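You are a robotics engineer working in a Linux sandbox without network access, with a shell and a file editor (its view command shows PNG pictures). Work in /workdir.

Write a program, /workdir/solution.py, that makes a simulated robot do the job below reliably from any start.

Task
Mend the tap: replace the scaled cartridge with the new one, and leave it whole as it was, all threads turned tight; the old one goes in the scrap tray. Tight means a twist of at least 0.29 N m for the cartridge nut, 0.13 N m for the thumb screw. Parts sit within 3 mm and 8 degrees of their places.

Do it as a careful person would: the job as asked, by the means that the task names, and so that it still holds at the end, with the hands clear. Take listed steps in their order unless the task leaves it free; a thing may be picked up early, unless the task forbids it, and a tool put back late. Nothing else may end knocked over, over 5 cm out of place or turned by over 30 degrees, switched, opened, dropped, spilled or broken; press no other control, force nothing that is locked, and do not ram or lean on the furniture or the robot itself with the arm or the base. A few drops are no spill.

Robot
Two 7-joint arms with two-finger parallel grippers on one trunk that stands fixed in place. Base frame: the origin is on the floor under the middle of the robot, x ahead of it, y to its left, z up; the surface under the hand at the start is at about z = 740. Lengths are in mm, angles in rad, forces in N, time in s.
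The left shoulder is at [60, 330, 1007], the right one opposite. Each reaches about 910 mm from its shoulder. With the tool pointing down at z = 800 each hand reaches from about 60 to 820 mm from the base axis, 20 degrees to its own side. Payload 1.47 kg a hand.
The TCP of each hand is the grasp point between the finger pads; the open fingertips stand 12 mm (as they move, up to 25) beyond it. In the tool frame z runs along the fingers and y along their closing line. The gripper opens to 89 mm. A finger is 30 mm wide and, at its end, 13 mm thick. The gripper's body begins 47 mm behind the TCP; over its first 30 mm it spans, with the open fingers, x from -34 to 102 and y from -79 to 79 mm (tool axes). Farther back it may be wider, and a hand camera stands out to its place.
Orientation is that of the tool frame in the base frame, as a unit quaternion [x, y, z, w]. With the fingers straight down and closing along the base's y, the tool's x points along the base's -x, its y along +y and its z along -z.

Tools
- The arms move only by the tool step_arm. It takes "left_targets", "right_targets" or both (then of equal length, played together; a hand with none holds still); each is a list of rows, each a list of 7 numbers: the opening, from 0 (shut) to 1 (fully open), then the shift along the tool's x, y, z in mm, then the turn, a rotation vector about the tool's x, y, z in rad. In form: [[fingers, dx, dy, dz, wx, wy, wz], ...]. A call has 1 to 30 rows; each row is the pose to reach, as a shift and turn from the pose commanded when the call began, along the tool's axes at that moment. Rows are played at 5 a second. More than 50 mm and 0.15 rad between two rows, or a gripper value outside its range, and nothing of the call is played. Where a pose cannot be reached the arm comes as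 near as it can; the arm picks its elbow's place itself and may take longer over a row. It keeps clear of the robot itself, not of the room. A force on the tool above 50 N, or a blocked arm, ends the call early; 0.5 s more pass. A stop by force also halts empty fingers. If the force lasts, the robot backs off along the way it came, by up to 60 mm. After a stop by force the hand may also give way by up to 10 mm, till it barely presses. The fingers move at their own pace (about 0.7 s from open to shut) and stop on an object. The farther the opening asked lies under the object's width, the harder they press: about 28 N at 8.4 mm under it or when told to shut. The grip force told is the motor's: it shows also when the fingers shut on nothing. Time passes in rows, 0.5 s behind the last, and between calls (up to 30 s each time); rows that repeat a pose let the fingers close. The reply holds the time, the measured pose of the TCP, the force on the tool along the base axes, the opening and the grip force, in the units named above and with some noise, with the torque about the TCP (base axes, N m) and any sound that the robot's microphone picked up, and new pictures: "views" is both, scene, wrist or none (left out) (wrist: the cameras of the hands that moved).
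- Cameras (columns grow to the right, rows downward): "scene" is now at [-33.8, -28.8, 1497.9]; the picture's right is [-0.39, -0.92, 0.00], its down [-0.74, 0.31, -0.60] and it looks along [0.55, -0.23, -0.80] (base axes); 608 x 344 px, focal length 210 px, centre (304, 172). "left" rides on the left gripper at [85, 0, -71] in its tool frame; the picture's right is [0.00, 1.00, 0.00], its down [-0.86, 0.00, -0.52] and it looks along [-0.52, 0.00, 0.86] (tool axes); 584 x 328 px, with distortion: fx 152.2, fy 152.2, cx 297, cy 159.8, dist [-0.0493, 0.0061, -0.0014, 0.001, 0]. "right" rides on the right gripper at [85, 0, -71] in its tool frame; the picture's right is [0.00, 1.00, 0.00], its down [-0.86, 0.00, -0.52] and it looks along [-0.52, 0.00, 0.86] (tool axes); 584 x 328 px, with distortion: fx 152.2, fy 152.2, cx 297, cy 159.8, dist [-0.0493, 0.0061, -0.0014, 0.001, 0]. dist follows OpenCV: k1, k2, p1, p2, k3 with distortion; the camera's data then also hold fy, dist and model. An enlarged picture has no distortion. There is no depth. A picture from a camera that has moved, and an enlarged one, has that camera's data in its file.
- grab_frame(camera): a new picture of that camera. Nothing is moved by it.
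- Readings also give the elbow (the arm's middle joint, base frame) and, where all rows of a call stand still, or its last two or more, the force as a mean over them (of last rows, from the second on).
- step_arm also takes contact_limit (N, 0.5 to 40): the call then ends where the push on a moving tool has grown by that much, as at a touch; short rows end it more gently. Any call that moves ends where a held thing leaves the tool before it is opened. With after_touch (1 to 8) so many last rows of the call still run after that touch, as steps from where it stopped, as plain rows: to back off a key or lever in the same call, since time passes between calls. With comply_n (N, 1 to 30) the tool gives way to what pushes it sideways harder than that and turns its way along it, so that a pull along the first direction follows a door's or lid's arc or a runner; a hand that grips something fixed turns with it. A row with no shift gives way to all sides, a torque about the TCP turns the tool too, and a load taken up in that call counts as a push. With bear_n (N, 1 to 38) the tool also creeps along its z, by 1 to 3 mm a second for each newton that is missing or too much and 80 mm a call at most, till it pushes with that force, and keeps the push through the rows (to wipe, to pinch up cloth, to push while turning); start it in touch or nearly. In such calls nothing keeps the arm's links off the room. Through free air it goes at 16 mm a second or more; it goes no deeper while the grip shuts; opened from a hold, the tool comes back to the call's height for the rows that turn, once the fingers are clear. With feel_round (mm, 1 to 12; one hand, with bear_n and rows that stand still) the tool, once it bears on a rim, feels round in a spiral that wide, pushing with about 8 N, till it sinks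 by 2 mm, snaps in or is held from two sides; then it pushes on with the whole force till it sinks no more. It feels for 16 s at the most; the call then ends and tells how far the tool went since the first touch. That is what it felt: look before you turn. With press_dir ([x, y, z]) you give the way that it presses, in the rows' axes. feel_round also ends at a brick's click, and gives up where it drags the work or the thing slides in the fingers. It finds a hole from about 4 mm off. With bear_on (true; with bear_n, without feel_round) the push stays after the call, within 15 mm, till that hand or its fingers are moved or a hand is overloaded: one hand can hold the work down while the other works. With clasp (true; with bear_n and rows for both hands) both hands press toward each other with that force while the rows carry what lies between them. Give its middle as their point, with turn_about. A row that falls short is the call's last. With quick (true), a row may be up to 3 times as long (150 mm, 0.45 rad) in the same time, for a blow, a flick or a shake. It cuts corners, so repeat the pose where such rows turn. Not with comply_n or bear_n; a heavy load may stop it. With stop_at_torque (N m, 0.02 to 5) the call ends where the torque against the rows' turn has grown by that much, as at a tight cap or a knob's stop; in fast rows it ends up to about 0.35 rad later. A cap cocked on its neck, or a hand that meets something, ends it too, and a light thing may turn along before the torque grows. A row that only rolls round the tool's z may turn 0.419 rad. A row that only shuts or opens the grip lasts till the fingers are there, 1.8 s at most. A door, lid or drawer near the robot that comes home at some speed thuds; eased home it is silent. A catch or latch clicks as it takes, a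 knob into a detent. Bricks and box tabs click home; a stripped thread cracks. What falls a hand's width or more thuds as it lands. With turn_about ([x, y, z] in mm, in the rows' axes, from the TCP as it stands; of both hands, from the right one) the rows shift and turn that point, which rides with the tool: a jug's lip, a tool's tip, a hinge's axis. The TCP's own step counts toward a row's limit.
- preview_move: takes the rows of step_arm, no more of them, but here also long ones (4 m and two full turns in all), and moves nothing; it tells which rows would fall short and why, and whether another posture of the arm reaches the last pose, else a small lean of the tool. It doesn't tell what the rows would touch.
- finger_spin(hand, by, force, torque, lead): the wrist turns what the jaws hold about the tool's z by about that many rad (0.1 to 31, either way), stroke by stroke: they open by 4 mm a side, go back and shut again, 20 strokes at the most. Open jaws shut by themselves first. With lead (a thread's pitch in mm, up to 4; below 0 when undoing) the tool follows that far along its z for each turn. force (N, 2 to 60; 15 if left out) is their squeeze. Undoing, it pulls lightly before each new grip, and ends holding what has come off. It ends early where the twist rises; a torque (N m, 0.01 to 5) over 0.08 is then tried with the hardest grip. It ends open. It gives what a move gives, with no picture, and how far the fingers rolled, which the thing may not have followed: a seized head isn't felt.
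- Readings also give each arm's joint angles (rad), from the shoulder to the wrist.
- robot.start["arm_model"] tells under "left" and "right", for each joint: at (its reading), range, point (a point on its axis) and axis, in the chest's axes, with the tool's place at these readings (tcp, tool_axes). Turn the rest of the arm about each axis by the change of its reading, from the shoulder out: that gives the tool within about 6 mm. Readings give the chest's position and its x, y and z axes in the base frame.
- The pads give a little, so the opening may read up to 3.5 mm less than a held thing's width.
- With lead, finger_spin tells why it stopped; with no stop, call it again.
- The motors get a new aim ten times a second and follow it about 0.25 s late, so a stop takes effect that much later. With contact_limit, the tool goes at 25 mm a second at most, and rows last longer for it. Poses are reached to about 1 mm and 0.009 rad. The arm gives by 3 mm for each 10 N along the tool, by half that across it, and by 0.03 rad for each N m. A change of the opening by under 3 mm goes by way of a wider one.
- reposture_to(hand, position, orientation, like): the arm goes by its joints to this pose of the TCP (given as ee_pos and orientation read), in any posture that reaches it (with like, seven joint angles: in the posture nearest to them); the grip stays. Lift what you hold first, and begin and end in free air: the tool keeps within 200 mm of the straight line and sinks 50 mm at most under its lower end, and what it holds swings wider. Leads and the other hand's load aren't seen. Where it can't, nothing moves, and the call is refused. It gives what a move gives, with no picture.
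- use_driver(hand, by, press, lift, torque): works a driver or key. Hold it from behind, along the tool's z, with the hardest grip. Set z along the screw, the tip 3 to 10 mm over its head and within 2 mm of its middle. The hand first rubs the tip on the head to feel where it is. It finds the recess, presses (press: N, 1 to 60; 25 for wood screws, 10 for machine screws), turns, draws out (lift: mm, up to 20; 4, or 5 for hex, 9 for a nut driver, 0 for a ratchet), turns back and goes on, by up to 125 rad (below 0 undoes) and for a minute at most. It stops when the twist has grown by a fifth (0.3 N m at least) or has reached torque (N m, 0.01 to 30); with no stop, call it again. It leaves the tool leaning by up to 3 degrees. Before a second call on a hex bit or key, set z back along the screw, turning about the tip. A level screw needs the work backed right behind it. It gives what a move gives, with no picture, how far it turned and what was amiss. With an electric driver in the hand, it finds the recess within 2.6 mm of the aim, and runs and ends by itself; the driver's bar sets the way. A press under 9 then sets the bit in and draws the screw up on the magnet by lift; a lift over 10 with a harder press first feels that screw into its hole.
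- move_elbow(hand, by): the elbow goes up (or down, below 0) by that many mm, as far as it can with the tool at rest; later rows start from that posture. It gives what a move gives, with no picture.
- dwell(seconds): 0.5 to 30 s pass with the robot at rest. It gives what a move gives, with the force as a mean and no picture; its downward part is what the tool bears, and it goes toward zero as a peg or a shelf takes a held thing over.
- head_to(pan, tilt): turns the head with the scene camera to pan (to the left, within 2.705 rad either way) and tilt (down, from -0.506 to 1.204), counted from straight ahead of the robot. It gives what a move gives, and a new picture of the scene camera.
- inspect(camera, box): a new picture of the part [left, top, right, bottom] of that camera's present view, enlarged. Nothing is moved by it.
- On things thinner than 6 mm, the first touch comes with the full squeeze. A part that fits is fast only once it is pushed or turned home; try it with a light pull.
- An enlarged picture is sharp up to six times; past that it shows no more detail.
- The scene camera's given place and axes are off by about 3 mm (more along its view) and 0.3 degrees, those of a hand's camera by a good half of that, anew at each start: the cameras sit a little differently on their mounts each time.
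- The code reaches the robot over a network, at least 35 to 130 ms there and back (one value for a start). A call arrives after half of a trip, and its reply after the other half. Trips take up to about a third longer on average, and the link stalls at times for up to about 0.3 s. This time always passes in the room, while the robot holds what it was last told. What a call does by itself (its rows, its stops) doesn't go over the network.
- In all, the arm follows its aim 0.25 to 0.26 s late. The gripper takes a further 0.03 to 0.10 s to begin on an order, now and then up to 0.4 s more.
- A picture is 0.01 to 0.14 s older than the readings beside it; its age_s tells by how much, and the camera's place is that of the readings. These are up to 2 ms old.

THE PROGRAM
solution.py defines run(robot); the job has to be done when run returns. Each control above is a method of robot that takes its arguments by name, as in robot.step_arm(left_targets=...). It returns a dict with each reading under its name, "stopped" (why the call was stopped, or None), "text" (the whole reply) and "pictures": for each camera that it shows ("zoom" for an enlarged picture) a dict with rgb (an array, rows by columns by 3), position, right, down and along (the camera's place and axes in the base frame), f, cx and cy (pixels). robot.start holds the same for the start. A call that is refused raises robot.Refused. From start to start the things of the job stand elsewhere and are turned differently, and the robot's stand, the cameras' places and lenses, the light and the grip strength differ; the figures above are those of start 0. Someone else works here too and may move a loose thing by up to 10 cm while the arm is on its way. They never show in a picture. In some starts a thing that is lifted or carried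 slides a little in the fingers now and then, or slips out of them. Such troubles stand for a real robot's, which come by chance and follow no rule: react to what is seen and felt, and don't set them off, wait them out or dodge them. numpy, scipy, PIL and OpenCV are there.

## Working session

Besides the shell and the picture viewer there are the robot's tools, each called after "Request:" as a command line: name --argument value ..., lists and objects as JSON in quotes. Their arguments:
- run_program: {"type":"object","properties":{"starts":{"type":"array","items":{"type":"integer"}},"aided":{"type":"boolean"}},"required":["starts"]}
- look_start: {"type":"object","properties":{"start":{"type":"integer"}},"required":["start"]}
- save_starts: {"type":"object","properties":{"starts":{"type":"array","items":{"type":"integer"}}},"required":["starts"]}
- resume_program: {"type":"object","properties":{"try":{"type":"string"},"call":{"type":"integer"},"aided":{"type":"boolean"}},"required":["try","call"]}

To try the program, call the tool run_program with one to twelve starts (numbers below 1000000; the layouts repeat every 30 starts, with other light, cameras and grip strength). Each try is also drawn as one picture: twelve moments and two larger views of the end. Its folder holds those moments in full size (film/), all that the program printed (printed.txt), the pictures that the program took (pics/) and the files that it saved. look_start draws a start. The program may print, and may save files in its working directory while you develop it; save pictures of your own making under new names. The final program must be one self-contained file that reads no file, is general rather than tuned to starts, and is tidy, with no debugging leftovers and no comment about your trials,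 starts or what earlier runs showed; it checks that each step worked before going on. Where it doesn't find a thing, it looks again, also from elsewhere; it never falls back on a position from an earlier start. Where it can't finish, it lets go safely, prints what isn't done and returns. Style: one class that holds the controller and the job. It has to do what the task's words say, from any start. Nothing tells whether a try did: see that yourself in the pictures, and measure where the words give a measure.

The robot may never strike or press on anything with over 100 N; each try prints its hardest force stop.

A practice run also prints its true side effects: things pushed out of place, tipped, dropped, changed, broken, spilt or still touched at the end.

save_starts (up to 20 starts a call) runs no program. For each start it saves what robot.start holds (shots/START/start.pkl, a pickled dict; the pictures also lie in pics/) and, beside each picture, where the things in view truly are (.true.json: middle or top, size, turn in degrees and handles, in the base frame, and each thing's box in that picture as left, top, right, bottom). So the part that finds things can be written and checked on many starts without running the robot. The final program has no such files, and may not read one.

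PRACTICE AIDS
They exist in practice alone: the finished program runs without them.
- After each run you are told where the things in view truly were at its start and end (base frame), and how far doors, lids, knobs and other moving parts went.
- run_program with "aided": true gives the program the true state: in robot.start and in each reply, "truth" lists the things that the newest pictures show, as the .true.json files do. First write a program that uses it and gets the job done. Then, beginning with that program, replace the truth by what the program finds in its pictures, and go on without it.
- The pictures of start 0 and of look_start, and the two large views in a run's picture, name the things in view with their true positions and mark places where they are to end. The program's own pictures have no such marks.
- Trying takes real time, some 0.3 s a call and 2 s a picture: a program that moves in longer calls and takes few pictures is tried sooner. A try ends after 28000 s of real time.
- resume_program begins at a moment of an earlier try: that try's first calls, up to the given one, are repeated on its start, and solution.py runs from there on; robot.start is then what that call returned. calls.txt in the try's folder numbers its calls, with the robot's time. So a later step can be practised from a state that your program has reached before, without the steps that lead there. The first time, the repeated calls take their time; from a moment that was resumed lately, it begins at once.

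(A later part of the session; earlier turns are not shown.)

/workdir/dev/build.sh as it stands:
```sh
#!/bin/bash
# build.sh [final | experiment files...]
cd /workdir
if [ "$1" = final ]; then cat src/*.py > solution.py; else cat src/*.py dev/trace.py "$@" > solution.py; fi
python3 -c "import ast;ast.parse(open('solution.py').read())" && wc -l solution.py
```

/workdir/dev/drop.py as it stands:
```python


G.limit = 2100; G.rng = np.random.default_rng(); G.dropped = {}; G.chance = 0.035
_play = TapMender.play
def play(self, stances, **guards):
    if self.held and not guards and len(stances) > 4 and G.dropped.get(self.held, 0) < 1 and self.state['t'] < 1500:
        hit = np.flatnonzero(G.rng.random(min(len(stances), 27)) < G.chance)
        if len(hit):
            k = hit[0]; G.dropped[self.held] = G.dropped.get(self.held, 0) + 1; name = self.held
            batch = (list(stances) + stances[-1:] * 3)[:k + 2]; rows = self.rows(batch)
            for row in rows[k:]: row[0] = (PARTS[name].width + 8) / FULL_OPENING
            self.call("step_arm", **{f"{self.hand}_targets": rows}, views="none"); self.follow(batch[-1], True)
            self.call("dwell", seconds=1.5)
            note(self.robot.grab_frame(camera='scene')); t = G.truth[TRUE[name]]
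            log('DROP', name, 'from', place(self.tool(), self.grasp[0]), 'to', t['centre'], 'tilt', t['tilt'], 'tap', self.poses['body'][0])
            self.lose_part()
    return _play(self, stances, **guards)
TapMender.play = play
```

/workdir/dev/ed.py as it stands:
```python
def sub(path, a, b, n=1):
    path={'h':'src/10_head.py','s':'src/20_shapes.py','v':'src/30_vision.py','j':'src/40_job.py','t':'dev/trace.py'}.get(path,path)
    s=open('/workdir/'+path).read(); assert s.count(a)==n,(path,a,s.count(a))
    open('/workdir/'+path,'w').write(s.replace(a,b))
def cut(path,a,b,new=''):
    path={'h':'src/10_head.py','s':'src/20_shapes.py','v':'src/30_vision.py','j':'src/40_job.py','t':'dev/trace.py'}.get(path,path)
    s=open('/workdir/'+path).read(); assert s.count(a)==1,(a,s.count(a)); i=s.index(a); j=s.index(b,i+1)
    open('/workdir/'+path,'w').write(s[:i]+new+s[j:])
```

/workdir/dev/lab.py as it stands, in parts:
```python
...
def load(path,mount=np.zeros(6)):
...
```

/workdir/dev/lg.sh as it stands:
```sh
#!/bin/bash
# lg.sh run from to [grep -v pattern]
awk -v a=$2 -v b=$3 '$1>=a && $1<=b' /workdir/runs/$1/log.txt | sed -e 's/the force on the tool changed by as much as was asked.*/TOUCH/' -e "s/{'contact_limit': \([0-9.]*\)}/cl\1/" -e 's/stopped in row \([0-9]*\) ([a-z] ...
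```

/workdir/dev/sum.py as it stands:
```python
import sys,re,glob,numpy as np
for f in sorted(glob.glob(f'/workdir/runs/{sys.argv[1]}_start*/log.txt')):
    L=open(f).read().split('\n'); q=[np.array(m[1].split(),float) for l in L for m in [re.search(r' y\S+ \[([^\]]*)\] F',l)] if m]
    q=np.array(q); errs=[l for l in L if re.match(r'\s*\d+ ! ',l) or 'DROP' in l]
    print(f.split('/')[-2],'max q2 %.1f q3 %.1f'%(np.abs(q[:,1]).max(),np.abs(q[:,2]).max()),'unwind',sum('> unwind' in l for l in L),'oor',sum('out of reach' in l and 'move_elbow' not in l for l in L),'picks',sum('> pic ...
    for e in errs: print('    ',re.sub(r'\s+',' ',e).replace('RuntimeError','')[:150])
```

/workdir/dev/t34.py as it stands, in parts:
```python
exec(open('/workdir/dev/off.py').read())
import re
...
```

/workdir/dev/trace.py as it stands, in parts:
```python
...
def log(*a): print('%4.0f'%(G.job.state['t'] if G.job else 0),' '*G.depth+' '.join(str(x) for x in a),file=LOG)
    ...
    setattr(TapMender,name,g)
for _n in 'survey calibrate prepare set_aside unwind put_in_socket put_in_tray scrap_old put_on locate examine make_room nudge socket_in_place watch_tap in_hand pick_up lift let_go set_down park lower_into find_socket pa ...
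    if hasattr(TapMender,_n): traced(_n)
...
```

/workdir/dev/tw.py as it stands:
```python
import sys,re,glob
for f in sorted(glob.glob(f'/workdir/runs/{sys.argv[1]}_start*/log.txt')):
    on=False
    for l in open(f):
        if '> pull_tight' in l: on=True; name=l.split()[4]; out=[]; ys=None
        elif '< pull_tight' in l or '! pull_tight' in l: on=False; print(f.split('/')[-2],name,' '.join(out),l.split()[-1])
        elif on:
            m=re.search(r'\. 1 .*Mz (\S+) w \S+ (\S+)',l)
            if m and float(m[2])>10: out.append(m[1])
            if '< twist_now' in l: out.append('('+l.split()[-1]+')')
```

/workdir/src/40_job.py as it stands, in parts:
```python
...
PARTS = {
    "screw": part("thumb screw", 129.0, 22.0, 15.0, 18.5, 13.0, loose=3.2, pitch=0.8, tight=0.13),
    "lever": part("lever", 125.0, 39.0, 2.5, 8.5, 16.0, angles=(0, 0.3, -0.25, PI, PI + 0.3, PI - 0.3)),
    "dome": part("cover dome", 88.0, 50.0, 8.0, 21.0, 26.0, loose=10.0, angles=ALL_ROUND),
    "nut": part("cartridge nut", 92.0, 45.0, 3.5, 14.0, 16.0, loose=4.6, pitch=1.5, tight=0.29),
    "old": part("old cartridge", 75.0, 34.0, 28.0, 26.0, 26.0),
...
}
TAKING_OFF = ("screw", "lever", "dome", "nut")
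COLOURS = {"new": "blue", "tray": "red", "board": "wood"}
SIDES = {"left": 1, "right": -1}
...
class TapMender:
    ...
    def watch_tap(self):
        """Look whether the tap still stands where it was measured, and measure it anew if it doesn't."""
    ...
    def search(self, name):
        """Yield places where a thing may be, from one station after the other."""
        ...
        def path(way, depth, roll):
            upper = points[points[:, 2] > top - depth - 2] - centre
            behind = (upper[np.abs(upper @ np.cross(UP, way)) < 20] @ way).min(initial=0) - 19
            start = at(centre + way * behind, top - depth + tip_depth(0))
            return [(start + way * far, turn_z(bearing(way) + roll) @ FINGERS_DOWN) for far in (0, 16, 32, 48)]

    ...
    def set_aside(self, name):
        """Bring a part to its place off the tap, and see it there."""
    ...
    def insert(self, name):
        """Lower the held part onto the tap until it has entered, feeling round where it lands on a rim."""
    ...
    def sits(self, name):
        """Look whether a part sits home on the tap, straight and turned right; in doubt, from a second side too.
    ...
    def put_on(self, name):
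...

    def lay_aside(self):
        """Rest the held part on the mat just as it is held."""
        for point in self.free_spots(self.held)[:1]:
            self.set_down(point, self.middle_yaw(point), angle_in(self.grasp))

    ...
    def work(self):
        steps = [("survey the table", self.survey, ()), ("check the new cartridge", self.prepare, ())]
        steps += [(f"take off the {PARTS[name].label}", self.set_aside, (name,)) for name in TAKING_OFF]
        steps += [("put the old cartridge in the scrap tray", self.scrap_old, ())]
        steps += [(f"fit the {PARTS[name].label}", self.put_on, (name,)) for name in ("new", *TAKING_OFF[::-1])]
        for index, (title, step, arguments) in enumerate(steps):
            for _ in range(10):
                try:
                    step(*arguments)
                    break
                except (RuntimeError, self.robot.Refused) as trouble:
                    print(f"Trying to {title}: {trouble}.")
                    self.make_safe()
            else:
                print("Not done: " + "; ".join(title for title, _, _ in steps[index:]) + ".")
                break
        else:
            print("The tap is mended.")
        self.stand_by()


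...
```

```bash
cd /workdir; python3 dev/sum.py 032 | grep -v "was not found"; python3 dev/tw.py 032 | cut -c1-150; for s in 2002 2003 2008 2009; do echo == $s; grep -n -B9 -m2 -E "^ *[0-9]+ +! .*slipped" runs/032_start$s/log.txt | sed -e 's/  */ /g' -e 's/ \[[^]]*\] F/ F/' | cut -c1-230 | head -14; done
```

```text
032_start2000 max q2 1.2 q3 1.4 unwind 1 oor 0 picks 10 feel 1 lower 6 The tap is mended.
032_start2001 max q2 1.0 q3 2.3 unwind 1 oor 0 picks 8 feel 1 lower 6 The tap is mended.
032_start2002 max q2 1.1 q3 1.1 unwind 2 oor 0 picks 5 feel 0 lower 2 Not done: fit the cartridge nut; fit the cover dome; fit the
      402 ! put_on ('the cartridge nut slipped out of the fingers')
032_start2003 max q2 1.1 q3 1.2 unwind 1 oor 0 picks 9 feel 0 lower 6 The tap is mended.
      362 ! put_on ('the new cartridge slipped out of the fingers')
032_start2004 max q2 1.0 q3 2.3 unwind 1 oor 0 picks 10 feel 0 lower 6 The tap is mended.
032_start2005 max q2 1.2 q3 2.0 unwind 2 oor 0 picks 8 feel 1 lower 6 The tap is mended.
032_start2006 max q2 1.5 q3 1.7 unwind 2 oor 0 picks 8 feel 0 lower 6 The tap is mended.
032_start2007 max q2 1.3 q3 0.8 unwind 0 oor 0 picks 8 feel 1 lower 6 The tap is mended.
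032_start2008 max q2 0.9 q3 2.2 unwind 1 oor 0 picks 9 feel 1 lower 6 The tap is mended.
      281 ! set_aside ('the cartridge nut slipped out of the fingers')
      387 ! put_on ('the new cartridge slipped out of the fingers')
032_start2009 max q2 1.1 q3 2.2 unwind 2 oor 0 picks 9 feel 1 lower 6 The tap is mended.
      403 ! put_on ('the cartridge nut slipped out of the fingers')
032_start2010 max q2 1.0 q3 1.1 unwind 1 oor 0 picks 8 feel 1 lower 6 The tap is mended.
032_start2011 max q2 1.1 q3 0.8 unwind 0 oor 0 picks 8 feel 0 lower 6 The tap is mended.
032_start2000 nut -0.09 0.66 0.49 0.5 True
032_start2000 screw 0.01 0.1 0.16 0.19 0.21 0.23 0.34 0.37 0.37 True
032_start2001 nut 0.27 0.58 0.37 0.42 0.27 0.24 0.29 0.5 0.79 True
032_start2001 screw 0.0 0.14 0.22 0.13 0.2 0.27 0.28 0.18 0.18 0.21 0.33 True
032_start2003 nut -0.05 0.08 0.29 0.26 0.21 0.2 0.37 0.59 0.36 0.54 0.59 True
032_start2003 screw 0.0 0.12 0.14 0.21 0.18 0.18 0.24 0.25 0.2 0.29 True
032_start2004 nut -0.14 0.58 0.48 0.4 0.33 0.34 0.27 0.09 0.45 0.56 True
032_start2004 screw 0.03 0.17 0.22 0.15 0.28 0.19 0.36 0.23 0.27 True
032_start2005 nut 0.29 0.52 0.45 0.3 0.39 0.34 0.26 0.48 0.74 True
032_start2005 screw 0.0 0.14 0.17 0.13 0.18 0.2 0.22 0.28 0.14 0.22 0.24 0.16 0.23 0.24 True
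032_start2006 nut 0.05 0.28 0.23 0.41 0.43 0.35 0.2 0.07 0.56 0.68 0.66 True
032_start2006 screw -0.01 0.08 0.14 0.26 0.25 0.33 True
032_start2007 nut 0.03 0.3 0.44 0.3 0.26 0.42 0.35 0.64 0.62 0.56 True
032_start2007 screw 0.08 0.28 0.34 0.3 True
032_start2008 nut -0.04 0.01 0.24 0.28 0.24 0.4 0.64 0.46 0.49 0.39 0.26 0.19 0.27 0.7 True
032_start2008 screw 0.01 0.16 0.3 0.26 0.29 True
032_start2009 nut -0.1 0.35 0.17 0.3 0.67 0.57 0.49 True
032_start2009 screw 0.11 0.17 0.33 0.34 0.36 True
032_start2010 nut -0.12 0.26 0.19 0.29 0.26 0.56 0.43 0.63 0.56 True
032_start2010 screw 0.0 0.17 0.12 0.14 0.29 0.25 0.21 0.06 0.26 True
032_start2011 nut -0.13 0.5 0.4 0.35 0.31 0.17 0.29 0.54 0.53 True
032_start2011 screw 0.03 0.14 0.16 0.11 0.21 0.27 0.2 0.21 0.18 0.29 0.25 True
== 2002
374- 392 < locate ([ 381.3 -162.1 741.4] ln0.00 x1.58 z1.86) 
375- 392 > pick_up l nut ([ 381.3 -162.1 741.4] ln0.00 x1.58 z1.86)
376- 394 . 4 l [ 381.3 -162.7 795.1] t0.00 y3.19 F [-0.3, -0.3, 0.2] Mz 0.03 w 60.9 0.0 
377- 396 . 6 l [ 381. -161.3 767.5] t0.00 y3.18 F [0.4, 0.4, -0.7] Mz 0.0 w 60.9 0.1 {'contact_limit': 5} 
378- 398 . 1 l [ 381.3 -161.2 767.5] t0.00 y3.18 F [-0.4, -0.7, 0.1] Mz -0.02 w 44.5 27.8 
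379- 398 > lift l
380- 399 . 3 l [ 380.7 -161.3 784. ] t0.00 y3.18 F [-0.8, -0.4, -0.8] Mz -0.01 w 44.5 28.0 {'contact_limit': 35} 
381- 399 > insert l nut
382- 402 . 24 l [ 380.7 -161. 923.7] t0.01 y3.90 F [0.3, 0.2, -0.1] Mz -0.02 w 0.0 22.6 stopped in row 11 (left hand): the held thing left the tool; the commanded pose is now the measured {'heard': 'thud', 'stopped in row 11 (left
383: 402 ! insert RuntimeError('the cartridge nut slipped out of the fingers')
384: 402 ! put_on RuntimeError('the cartridge nut slipped out of the fingers')
== 2003
330- 349 < locate ([437.1 251.8 739.7] ln0.00 x2.26 z-2.34) 
331- 349 > pick_up l new ([437.1 251.8 739.7] ln0.00 x2.26 z-2.34)
332- 351 . 3 l [436.2 251.9 838.9] t0.00 y5.41 F [-0.5, -0.4, -0.8] Mz 0.03 w 49.5 0.1 
333- 354 . 11 l [437. 251.8 788.8] t0.00 y5.41 F [-0.6, -0.4, 0.6] Mz 0.02 w 49.5 0.0 {'contact_limit': 5} 
334- 355 . 1 l [436.6 252. 788.3] t0.00 y5.41 F [0.4, 0.5, -0.4] Mz -0.02 w 34.6 27.6 
335- 355 > lift l
336- 357 . 3 l [436.5 251.4 805.2] t0.00 y5.41 F [-0.2, -0.1, 0.1] Mz 0.02 w 34.6 27.5 {'contact_limit': 35} 
337- 357 > insert l new
338- 362 . 30 l [457.9 182.6 914.3] t0.01 y1.27 F [0.0, -1.2, 0.6] Mz 0.02 w 0.1 22.5 stopped in row 21 (left hand): the held thing left the tool; the commanded pose is now the measured {'heard': 'thud', 'stopped in row 21 (left h
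339: 362 ! insert RuntimeError('the new cartridge slipped out of the fingers')
340: 362 ! put_on RuntimeError('the new cartridge slipped out of the fingers')
== 2008
242- 272 . 15 l [547. 100.4 867.2] t0.00 y5.57 F [0.0, -0.3, -0.3] Mz 0.01 w 44.9 28.2 
243- 274 . 3 l [547. 100.3 870.1] t0.00 y5.57 F [-0.5, -0.3, -1.3] Mz 0.01 w 44.9 28.1 
244- 274 > lift l
245- 275 . 5 l [546.4 100.5 896.1] t0.00 y5.57 F [-0.1, 0.6, -0.7] Mz 0.01 w 44.9 27.4 {'contact_limit': 35} 
246- 275 > park l
247- 280 . 19 l [381.7 40.1 817.8] t0.00 y5.01 F [-0.1, 0.3, -0.1] Mz -0.04 w 44.5 0.0 
248- 280 > is_bare l
249- 280 < is_bare False 
250- 281 . 11 l [382.8 41.4 818.4] t0.00 y5.01 F [0.2, 0.0, 0.4] Mz 0.0 w 0.0 23.2 stopped in row 2 (left hand): the held thing left the tool; the commanded pose is now the measured o {'stopped in row 2 (left hand)': 'the held thi
251: 281 ! park RuntimeError('the cartridge nut slipped out of the fingers')
252: 281 ! set_aside RuntimeError('the cartridge nut slipped out of the fingers')
== 2009
374- 394 < locate ([281.3 40.3 739.4] ln0.01 x1.39 z-3.13) 
375- 394 > pick_up l nut ([281.3 40.3 739.4] ln0.01 x1.39 z-3.13)
376- 396 . 3 l [280.4 40.6 792.9] t0.01 y2.88 F [-0.2, 0.0, 0.6] Mz 0.02 w 61.1 0.1 
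377- 398 . 6 l [281.6 40.5 766.8] t0.01 y2.87 F [0.4, -0.5, -0.3] Mz 0.0 w 61.1 0.0 {'contact_limit': 5} 
378- 399 . 1 l [281.4 40.7 766.6] t0.01 y2.87 F [-0.3, 0.1, 0.4] Mz 0.0 w 45.3 28.2 
379- 399 > lift l
380- 400 . 3 l [280.5 39.6 781.9] t0.01 y2.87 F [0.4, -0.8, -0.4] Mz -0.01 w 45.3 27.6 {'contact_limit': 35} 
381- 400 > insert l nut
382- 403 . 25 l [282. 39. 813.3] t0.02 y4.09 F [0.1, 0.5, 2.4] Mz -0.01 w 0.0 23.0 stopped in row 7 (left hand): the held thing left the tool; the commanded pose is now the measured o {'stopped in row 7 (left hand)': 'the held thi
383: 403 ! insert RuntimeError('the cartridge nut slipped out of the fingers')
384: 403 ! put_on RuntimeError('the cartridge nut slipped out of the fingers')
```

View /workdir/runs/032_start2002/film.png

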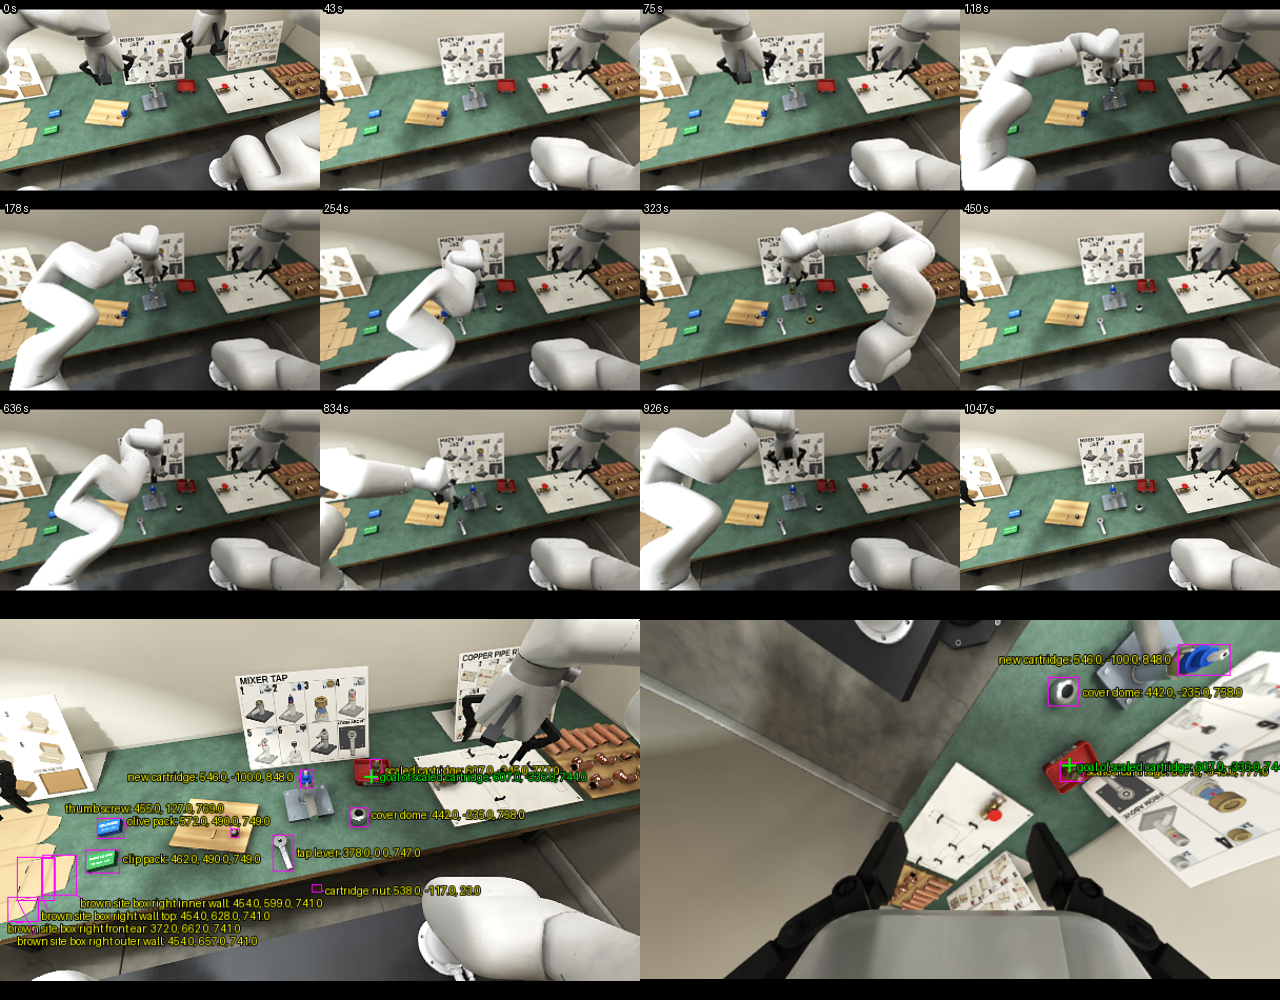

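```bash
cd /workdir && cat > dev/t41.py <<'EOF'
import re,glob,sys,numpy as np,collections
rows=[]
for f in sorted(glob.glob('/workdir/runs/0*_start*/log.txt')):
    for l in open(f):
        m=re.search(r'DROP (\w+) from \[([^\]]*)\] to \[([^\]]*)\] tilt (\S+) tap \[([^\]]*)\]',l)
        if m:
            a=np.array(m[2].split(),float); b=np.array(m[3].replace(',',' ').split(),float); t=np.array(m[5].split(),float)
            rows.append((m[1],a[2]-740,np.hypot(*(a-t)[:2]),np.hypot(*(a-b)[:2]),float(m[4]),b[2],a[0]-t[0],f.split('/')[-2]))
print(len(rows))
for name in 'screw nut dome new old lever'.split():
    R=sorted([r for r in rows if r[0]==name],key=lambda r:r[1])
    print(name,' '.join('%d/%d:%d%s%s'%(r[1],r[2],r[3],'L' if 30<r[4]<150 else 'U' if r[4]>=150 else '','!' if r[5]<700 else '') for r in R))
EOF
python3 dev/t41.py
```

```text
150
screw 36/156:1 37/239:0 38/202:0 45/256:35U 46/236:0 46/244:0 46/216:1 52/201:2 52/166:119L 62/192:775L! 74/240:2 75/188:82L 124/245:129U 148/206:23L 151/153:74L 152/97:23L 153/261:383L 153/0:20U 153/122:62L 157/94:322U! 166/39:39 167/93:7L 168/65:374L 168/13:13 168/14:14 169/100:140U 169/65:93L! 169/93:24L
nut 21/161:14 21/180:2 21/156:3 23/175:11 30/188:2 36/181:4 40/201:1 43/186:11 48/168:2 92/162:74 96/161:2 116/173:8 127/158:49U 133/0:0 139/182:62U 142/171:20 149/162:67U 151/175:18 151/169:2 151/175:16 153/180:277U! 157/66:65 159/2:2 162/12:11 163/40:52L 163/204:50 163/40:40 164/12:15 164/0:0 165/115:38 166/183:1
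dome 21/180:5 37/182:12 41/180:12 44/175:0 75/155:0 94/156:4 97/176:2 100/174:4 108/137:2 124/254:2 128/0:5 150/1:2 150/175:5 152/1:1 153/0:0 153/156:15 154/13:13 161/171:11 164/68:56L 164/176:1 164/62:213U 165/39:34 166/12:12 166/98:66U 166/67:56L 172/164:33
new 14/393:4 28/281:1 29/246:1 30/213:2 37/144:34L 43/174:51L 72/375:0 110/1:4 110/162:75 111/2:20L 111/0:4 120/199:135L 123/216:93L 124/0:12 125/162:126L 126/19:33 173/47:113L 175/88:30 184/64:51
old 25/270:45L 37/206:4 58/226:1 59/163:1 71/254:1 73/200:3 113/67:67 114/166:33 115/42:42 121/139:31 123/14:14 123/14:14 123/37:40 123/68:85L 124/13:14 124/126:109L 124/63:42L 326/234:139L 327/240:46
lever 22/175:34 23/157:40 45/170:35 49/161:43 51/182:53 55/167:36 79/154:30 79/156:34U 94/157:27 123/174:26U 125/171:42 137/156:116L 150/155:27 150/0:66 151/171:21 162/113:84 163/75:84U 164/170:4 164/119:97 164/69:51L 164/14:21 164/5:141U 165/42:62L 165/117:29 166/41:35L 166/40:73U 167/174:107U
```

```bash
cd /workdir && cat > dev/t42.py <<'EOF'
import json,glob,sys
for run in sys.argv[1:]:
  for d in sorted(glob.glob(f'/workdir/runs/{run}_start*')):
    try:
        if 'mended' not in open(d+'/printed.txt').read(): continue
    except Exception: continue
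    out=[];last=None;st={}
    fs=sorted(glob.glob(d+'/v[0-9]*.json'))[-22:]
    for f in fs:
        for t in json.load(open(f)).get('truth') or []:
            if t['name'] in('tap lever','new cartridge','mixer tap'): st[t['name'][:3]]=(t['yaw'],t['centre'][2])
        if st.get('tap',(0,0))[1]>860:
            s=(st['tap'][0],st.get('new',[0])[0],st.get('mix',[0])[0])
            if s!=last: out.append(f[-8:-5]+str(s))
            last=s
    print(d[-13:],*out)
EOF
python3 dev/t42.py 028 029 030 031 | cut -c1-140; dev/lg.sh 032_start2003 560 690 ' \. ' | head -50
```

```text
029_start1001 066(-90.0, -93.0, -90.0) 067(-91.0, -93.0, -90.0) 070(-93.0, -93.0, -90.0)
029_start1005 055(-90.0, -90.0, -90.0)
029_start1007 063(-90.0, -89.0, -90.0) 064(-89.0, -89.0, -90.0)
029_start1011 053(-90.0, -88.0, -90.0) 054(-89.0, -88.0, -90.0) 057(-94.0, -88.0, -90.0)
029_start1017 053(-89.0, -90.0, -90.0) 054(-90.0, -90.0, -90.0) 057(-89.0, -90.0, -90.0)
029_start1027 061(-89.0, -90.0, -90.0) 062(-90.0, -90.0, -90.0)
029_start1037 060(-90.0, -90.0, -89.0)
029_start1038 054(-89.0, -88.0, -90.0) 058(-88.0, -88.0, -90.0)
029_start1044 070(-90.0, -90.0, -90.0)
029_start1055 054(-91.0, -87.0, -90.0) 058(-89.0, -87.0, -90.0)
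s/029_start29 052(-90.0, -90.0, -90.0)
s/029_start50 070(-91.0, -91.0, -90.0)
s/030_start61 166(-91.0, -88.0, -90.0) 167(-89.0, -88.0, -90.0) 180(-83.0, -88.0, -90.0)
s/030_start62 217(-89.0, -91.0, -90.0) 218(-91.0, -91.0, -90.0) 221(-91.0, -91.0, -89.0)
s/030_start63 093(-90.0, -90.0, -90.0) 094(-91.0, -90.0, -90.0) 097(-90.0, -90.0, -90.0)
s/030_start65 085(-89.0, -88.0, -90.0) 086(-88.0, -88.0, -90.0)
s/030_start66 172(-89.0, -89.0, -89.0) 193(-90.0, -89.0, -89.0)
s/030_start68 089(-91.0, -90.0, -90.0) 090(-90.0, -90.0, -90.0)
s/030_start69 098(-85.0, -79.0, -81.0) 099(-81.0, -79.0, -81.0) 117(-79.0, -79.0, -81.0)
s/030_start72 083(-90.0, -90.0, -90.0) 087(-91.0, -90.0, -90.0)
s/031_start73 095(-80.0, -80.0, -80.0) 099(-78.0, -80.0, -80.0)
s/031_start74 071(-90.0, -91.0, -90.0) 072(-91.0, -91.0, -90.0) 075(-89.0, -91.0, -90.0)
s/031_start76 090(-89.0, -91.0, -90.0) 091(-91.0, -91.0, -90.0)
s/031_start77 108(-78.0, -77.0, -78.0) 109(-77.0, -77.0, -78.0)
s/031_start78 110(-90.0, -89.0, -90.0) 111(-89.0, -89.0, -90.0)
s/031_start81 079(-90.0, -91.0, -90.0) 080(-91.0, -91.0, -90.0)
s/031_start82 096(-91.0, -91.0, -90.0) 117(-88.0, -91.0, -90.0)
 565 spot lever [v67] 3 [([442.4 -235.7 742.8] ln0.12 x3.09 z3.12) 0.54] 0.3s
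 565 < examine [([442.4 -235.7 742.8] ln0.12 x3.09 z3.12) 0.54] 
 565 < locate ([442.4 -235.7 742.8] ln0.12 x3.09 z3.12) 
 565 > pick_up l lever ([442.4 -235.7 742.8] ln0.12 x3.09 z3.12)
 570 > lift l
 571 > insert l lever
 576 > in_hand l
 576 spot lever [v68] 1 [([546. -98. 890.9] ln0.02 x3.14 z-0.21) 0.63] 0.3s
 576 spot lever [v68] 9 [([544.9 -98. 891.6] ln0.04 x3.14 z-0.14) 0.67] 0.6s
 576 < in_hand 0.63 ([-0.9 0. 26.6] ln3.12 x-0.01 z-3.14)
 576 > lower_into l ([545.5 -99.9 891.8] ln3.12 x3.13 z-0.01) 16.00 5
 580 < lower_into 0.82 
 580 > let_go l
 583 > sits l lever
 584 spot lever [v69] 2 [([547.1 -99.8 866.4] ln0.06 x-3.14 z-3.07) 0.46] 0.6s
 584 < sits True 
 584 > put_on l screw
 584 > watch_tap l
 588 spot body [v70] 5 [([547. -100. 740.3] ln0.00 x3.14 z-0.67) 0.69] 0.2s
 588 spot body [v70] 5 [([549.5 -100.1 740.3] ln0.00 x3.08 z3.12) 0.31] 0.1s
 588 spot body [v70] 5 [([546.8 -99.9 740.3] ln0.00 x-3.14 z0.27) 0.67] 0.1s
 588 spot body [v70] 5 [([546.8 -99.9 740.3] ln0.00 x-3.14 z0.31) 0.67] 0.1s
 588 > locate l screw
 588 > examine l screw ([394.3 54.3 756.5] ln0.00 x0.00 z1.62)
 593 spot screw [v71] 1 [([393.9 54.7 756.7] ln0.00 x-0.00 z0.40) 0.65] 0.3s
 593 < examine [([393.9 54.7 756.7] ln0.00 x-0.00 z0.40) 0.65] 
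 593 < locate ([393.9 54.7 756.7] ln0.00 x-0.00 z0.40) 
 593 > pick_up l screw ([393.9 54.7 756.7] ln0.00 x-0.00 z0.40)
 597 > lift l
 598 > insert l screw
 604 > in_hand l
 604 spot screw [v72] 1 [([546.1 -100.2 894. ] ln0.02 x2.40 z1.80) 0.78] 0.3s
 604 spot screw [v72] 9 [([546.1 -100.3 894.1] ln0.03 x2.40 z1.87) 0.78] 0.5s
 604 < in_hand 0.78 ([-0.4 0.3 39.8] ln3.12 x-0.72 z-0.09)
 604 > lower_into l ([546.9 -100.2 909.1] ln3.12 x1.68 z1.76) 13.00 5
 608 < lower_into 3.73 
 608 > let_go l
 611 > screw_home l screw
 663 > pull_tight l screw 0
 675 < pull_tight True 
 678 > sits l screw
 679 spot screw [v73] 1 [([547.2 -99.9 869.9] ln0.01 x3.14 z1.37) 0.71] 0.3s
 679 < sits True 
```

```bash
cd /workdir && grep -ho "'heard': '[^']*'" runs/0{29,30,31,32}_start*/log.txt | sort | uniq -c; grep -h "'heard'" runs/032_start*/log.txt | sed -e 's/  */ /g' -e 's/ \[[^]]*\] F/ F/' | cut -c1-160 | head -20; python3 - <<'EOF'
import sys; sys.path.insert(0,'/workdir/dev')
from ed import *
sub('j','''    def lay_aside(self):''','''    def fasten_lever(self):
        """Screw the lever down. If it has been pushed askew, or dragged along by the screw, it is fitted anew."""
        if not self.sits("lever"):
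            self.set_aside("screw")
            self.put_on("lever")
        self.put_on("screw")
        self.watch_tap()
        if not self.sits("lever"):
            raise RuntimeError("the lever is askew under the screw")

    def lay_aside(self):''')
cut('j','''        steps += [(f"take off the''','''        for index, (title''','''        steps += [(f"take off the {PARTS[name].label}", self.set_aside, (name,))
                  for name in ("screw", "lever", "dome", "nut")]
        steps += [("put the old cartridge in the scrap tray", self.scrap_old, ())]
        steps += [(f"fit the {PARTS[name].label}", self.put_on, (name,)) for name in ("new", "nut", "dome", "lever")]
        steps += [("fasten the lever with the thumb screw", self.fasten_lever, ())]
''')
sub('j','''TAKING_OFF = ("screw", "lever", "dome", "nut")
''','')
sub('t',"'survey calibrate","'fasten_lever survey calibrate")
EOF
dev/build.sh dev/drop.py
```

```text
     47 'heard': 'pop'
     40 'heard': 'snap'
     33 'heard': 'thud'
      1 'heard': 'thud, thud'
      2 'heard': 'thud, thud, thud'
 271 . 6 l [446.7 -49.8 893.5] t0.00 y0.00 F [-0.1, 0.0, -0.3] Mz 0.0 w 49.7 27.1 {'contact_limit': 35} {'heard': 'pop'}
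 546 . 11 l [446.6 -49.5 859.2] t0.01 y-0.00 F [0.7, -1.4, -1.0] Mz -0.02 w 49.6 27.8 {'contact_limit': 5} stopped in row 11 (left hand): the force on the tool 
 210 . 6 l [498. 0.4 892.9] t0.01 y0.00 F [0.7, 0.7, -1.3] Mz 0.01 w 49.5 28.0 {'contact_limit': 35} {'heard': 'pop'}
 506 . 11 l [496.5 0.4 858.9] t0.00 y0.00 F [3.8, 0.0, -1.6] Mz -0.03 w 49.6 28.0 {'contact_limit': 5} stopped in row 11 (left hand): the force on the tool chan
 213 . 6 l [ 546.6 -101.2 895.2] t0.01 y0.00 F [0.4, -0.7, -0.1] Mz 0.01 w 49.9 27.7 {'contact_limit': 35} {'heard': 'pop'}
 402 . 24 l [ 380.7 -161. 923.7] t0.01 y3.90 F [0.3, 0.2, -0.1] Mz -0.02 w 0.0 22.6 stopped in row 11 (left hand): the held thing left the tool; the commanded p
 216 . 6 l [ 546.8 -100.5 893.8] t0.01 y-0.00 F [0.3, 0.6, -0.3] Mz -0.02 w 49.5 27.4 {'contact_limit': 35} {'heard': 'pop'}
 362 . 30 l [457.9 182.6 914.3] t0.01 y1.27 F [0.0, -1.2, 0.6] Mz 0.02 w 0.1 22.5 stopped in row 21 (left hand): the held thing left the tool; the commanded pos
 548 . 11 l [ 548.1 -100.1 858.8] t0.00 y-0.01 F [0.2, -0.9, 0.7] Mz 0.0 w 49.6 27.8 {'contact_limit': 5} stopped in row 11 (left hand): the force on the tool c
 273 . 6 l [497.2 50.5 894.4] t0.01 y0.00 F [0.1, 0.4, -1.0] Mz 0.02 w 49.8 28.4 {'contact_limit': 35} {'heard': 'pop'}
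 546 . 11 l [496.7 50. 859.3] t0.00 y0.01 F [0.7, -0.8, 0.0] Mz 0.0 w 49.6 27.6 {'contact_limit': 5} stopped in row 11 (left hand): the force on the tool change
 206 . 6 l [447.3 -50.7 893.7] t0.01 y0.00 F [1.1, -0.1, -0.3] Mz 0.03 w 49.7 28.1 {'contact_limit': 35} {'heard': 'pop'}
 490 . 11 l [446.9 -49.8 859.1] t0.01 y0.01 F [0.4, 1.8, -0.5] Mz 0.07 w 49.7 28.2 {'contact_limit': 5} stopped in row 11 (left hand): the force on the tool cha
 216 . 6 l [447.9 -0. 893.7] t0.00 y0.00 F [-0.1, 0.9, -0.1] Mz -0.01 w 49.3 27.8 {'contact_limit': 35} {'heard': 'pop'}
 481 . 11 l [448.2 0.2 858.4] t0.01 y0.00 F [1.2, -0.6, -3.1] Mz -0.01 w 49.7 27.7 {'contact_limit': 5} stopped in row 11 (left hand): the force on the tool cha
 222 . 6 l [547.3 -49.4 894. ] t0.00 y0.00 F [-0.1, -0.3, -0.9] Mz -0.01 w 49.6 27.8 {'contact_limit': 35} {'heard': 'pop'}
 503 . 11 l [547.7 -49.3 858.9] t0.01 y-0.01 F [1.8, -1.9, -1.6] Mz -0.03 w 49.6 27.8 {'contact_limit': 5} stopped in row 11 (left hand): the force on the tool 
 208 . 1 l [547. 99.9 860.4] t0.01 y0.00 F [-0.2, 0.7, 0.1] Mz 0.02 w 49.6 28.1 {'heard': 'pop'}
 387 . 22 l [499.2 252. 913.4] t0.00 y0.73 F [-0.4, -1.9, 0.2] Mz 0.03 w 0.1 22.4 stopped in row 15 (left hand): the held thing left the tool; the commanded pos
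 618 . 11 l [546.6 100.2 859.6] t0.00 y0.01 F [1.5, -1.8, -0.5] Mz -0.04 w 50.1 27.5 {'contact_limit': 5} stopped in row 11 (left hand): the force on the tool c
1887 solution.py
```

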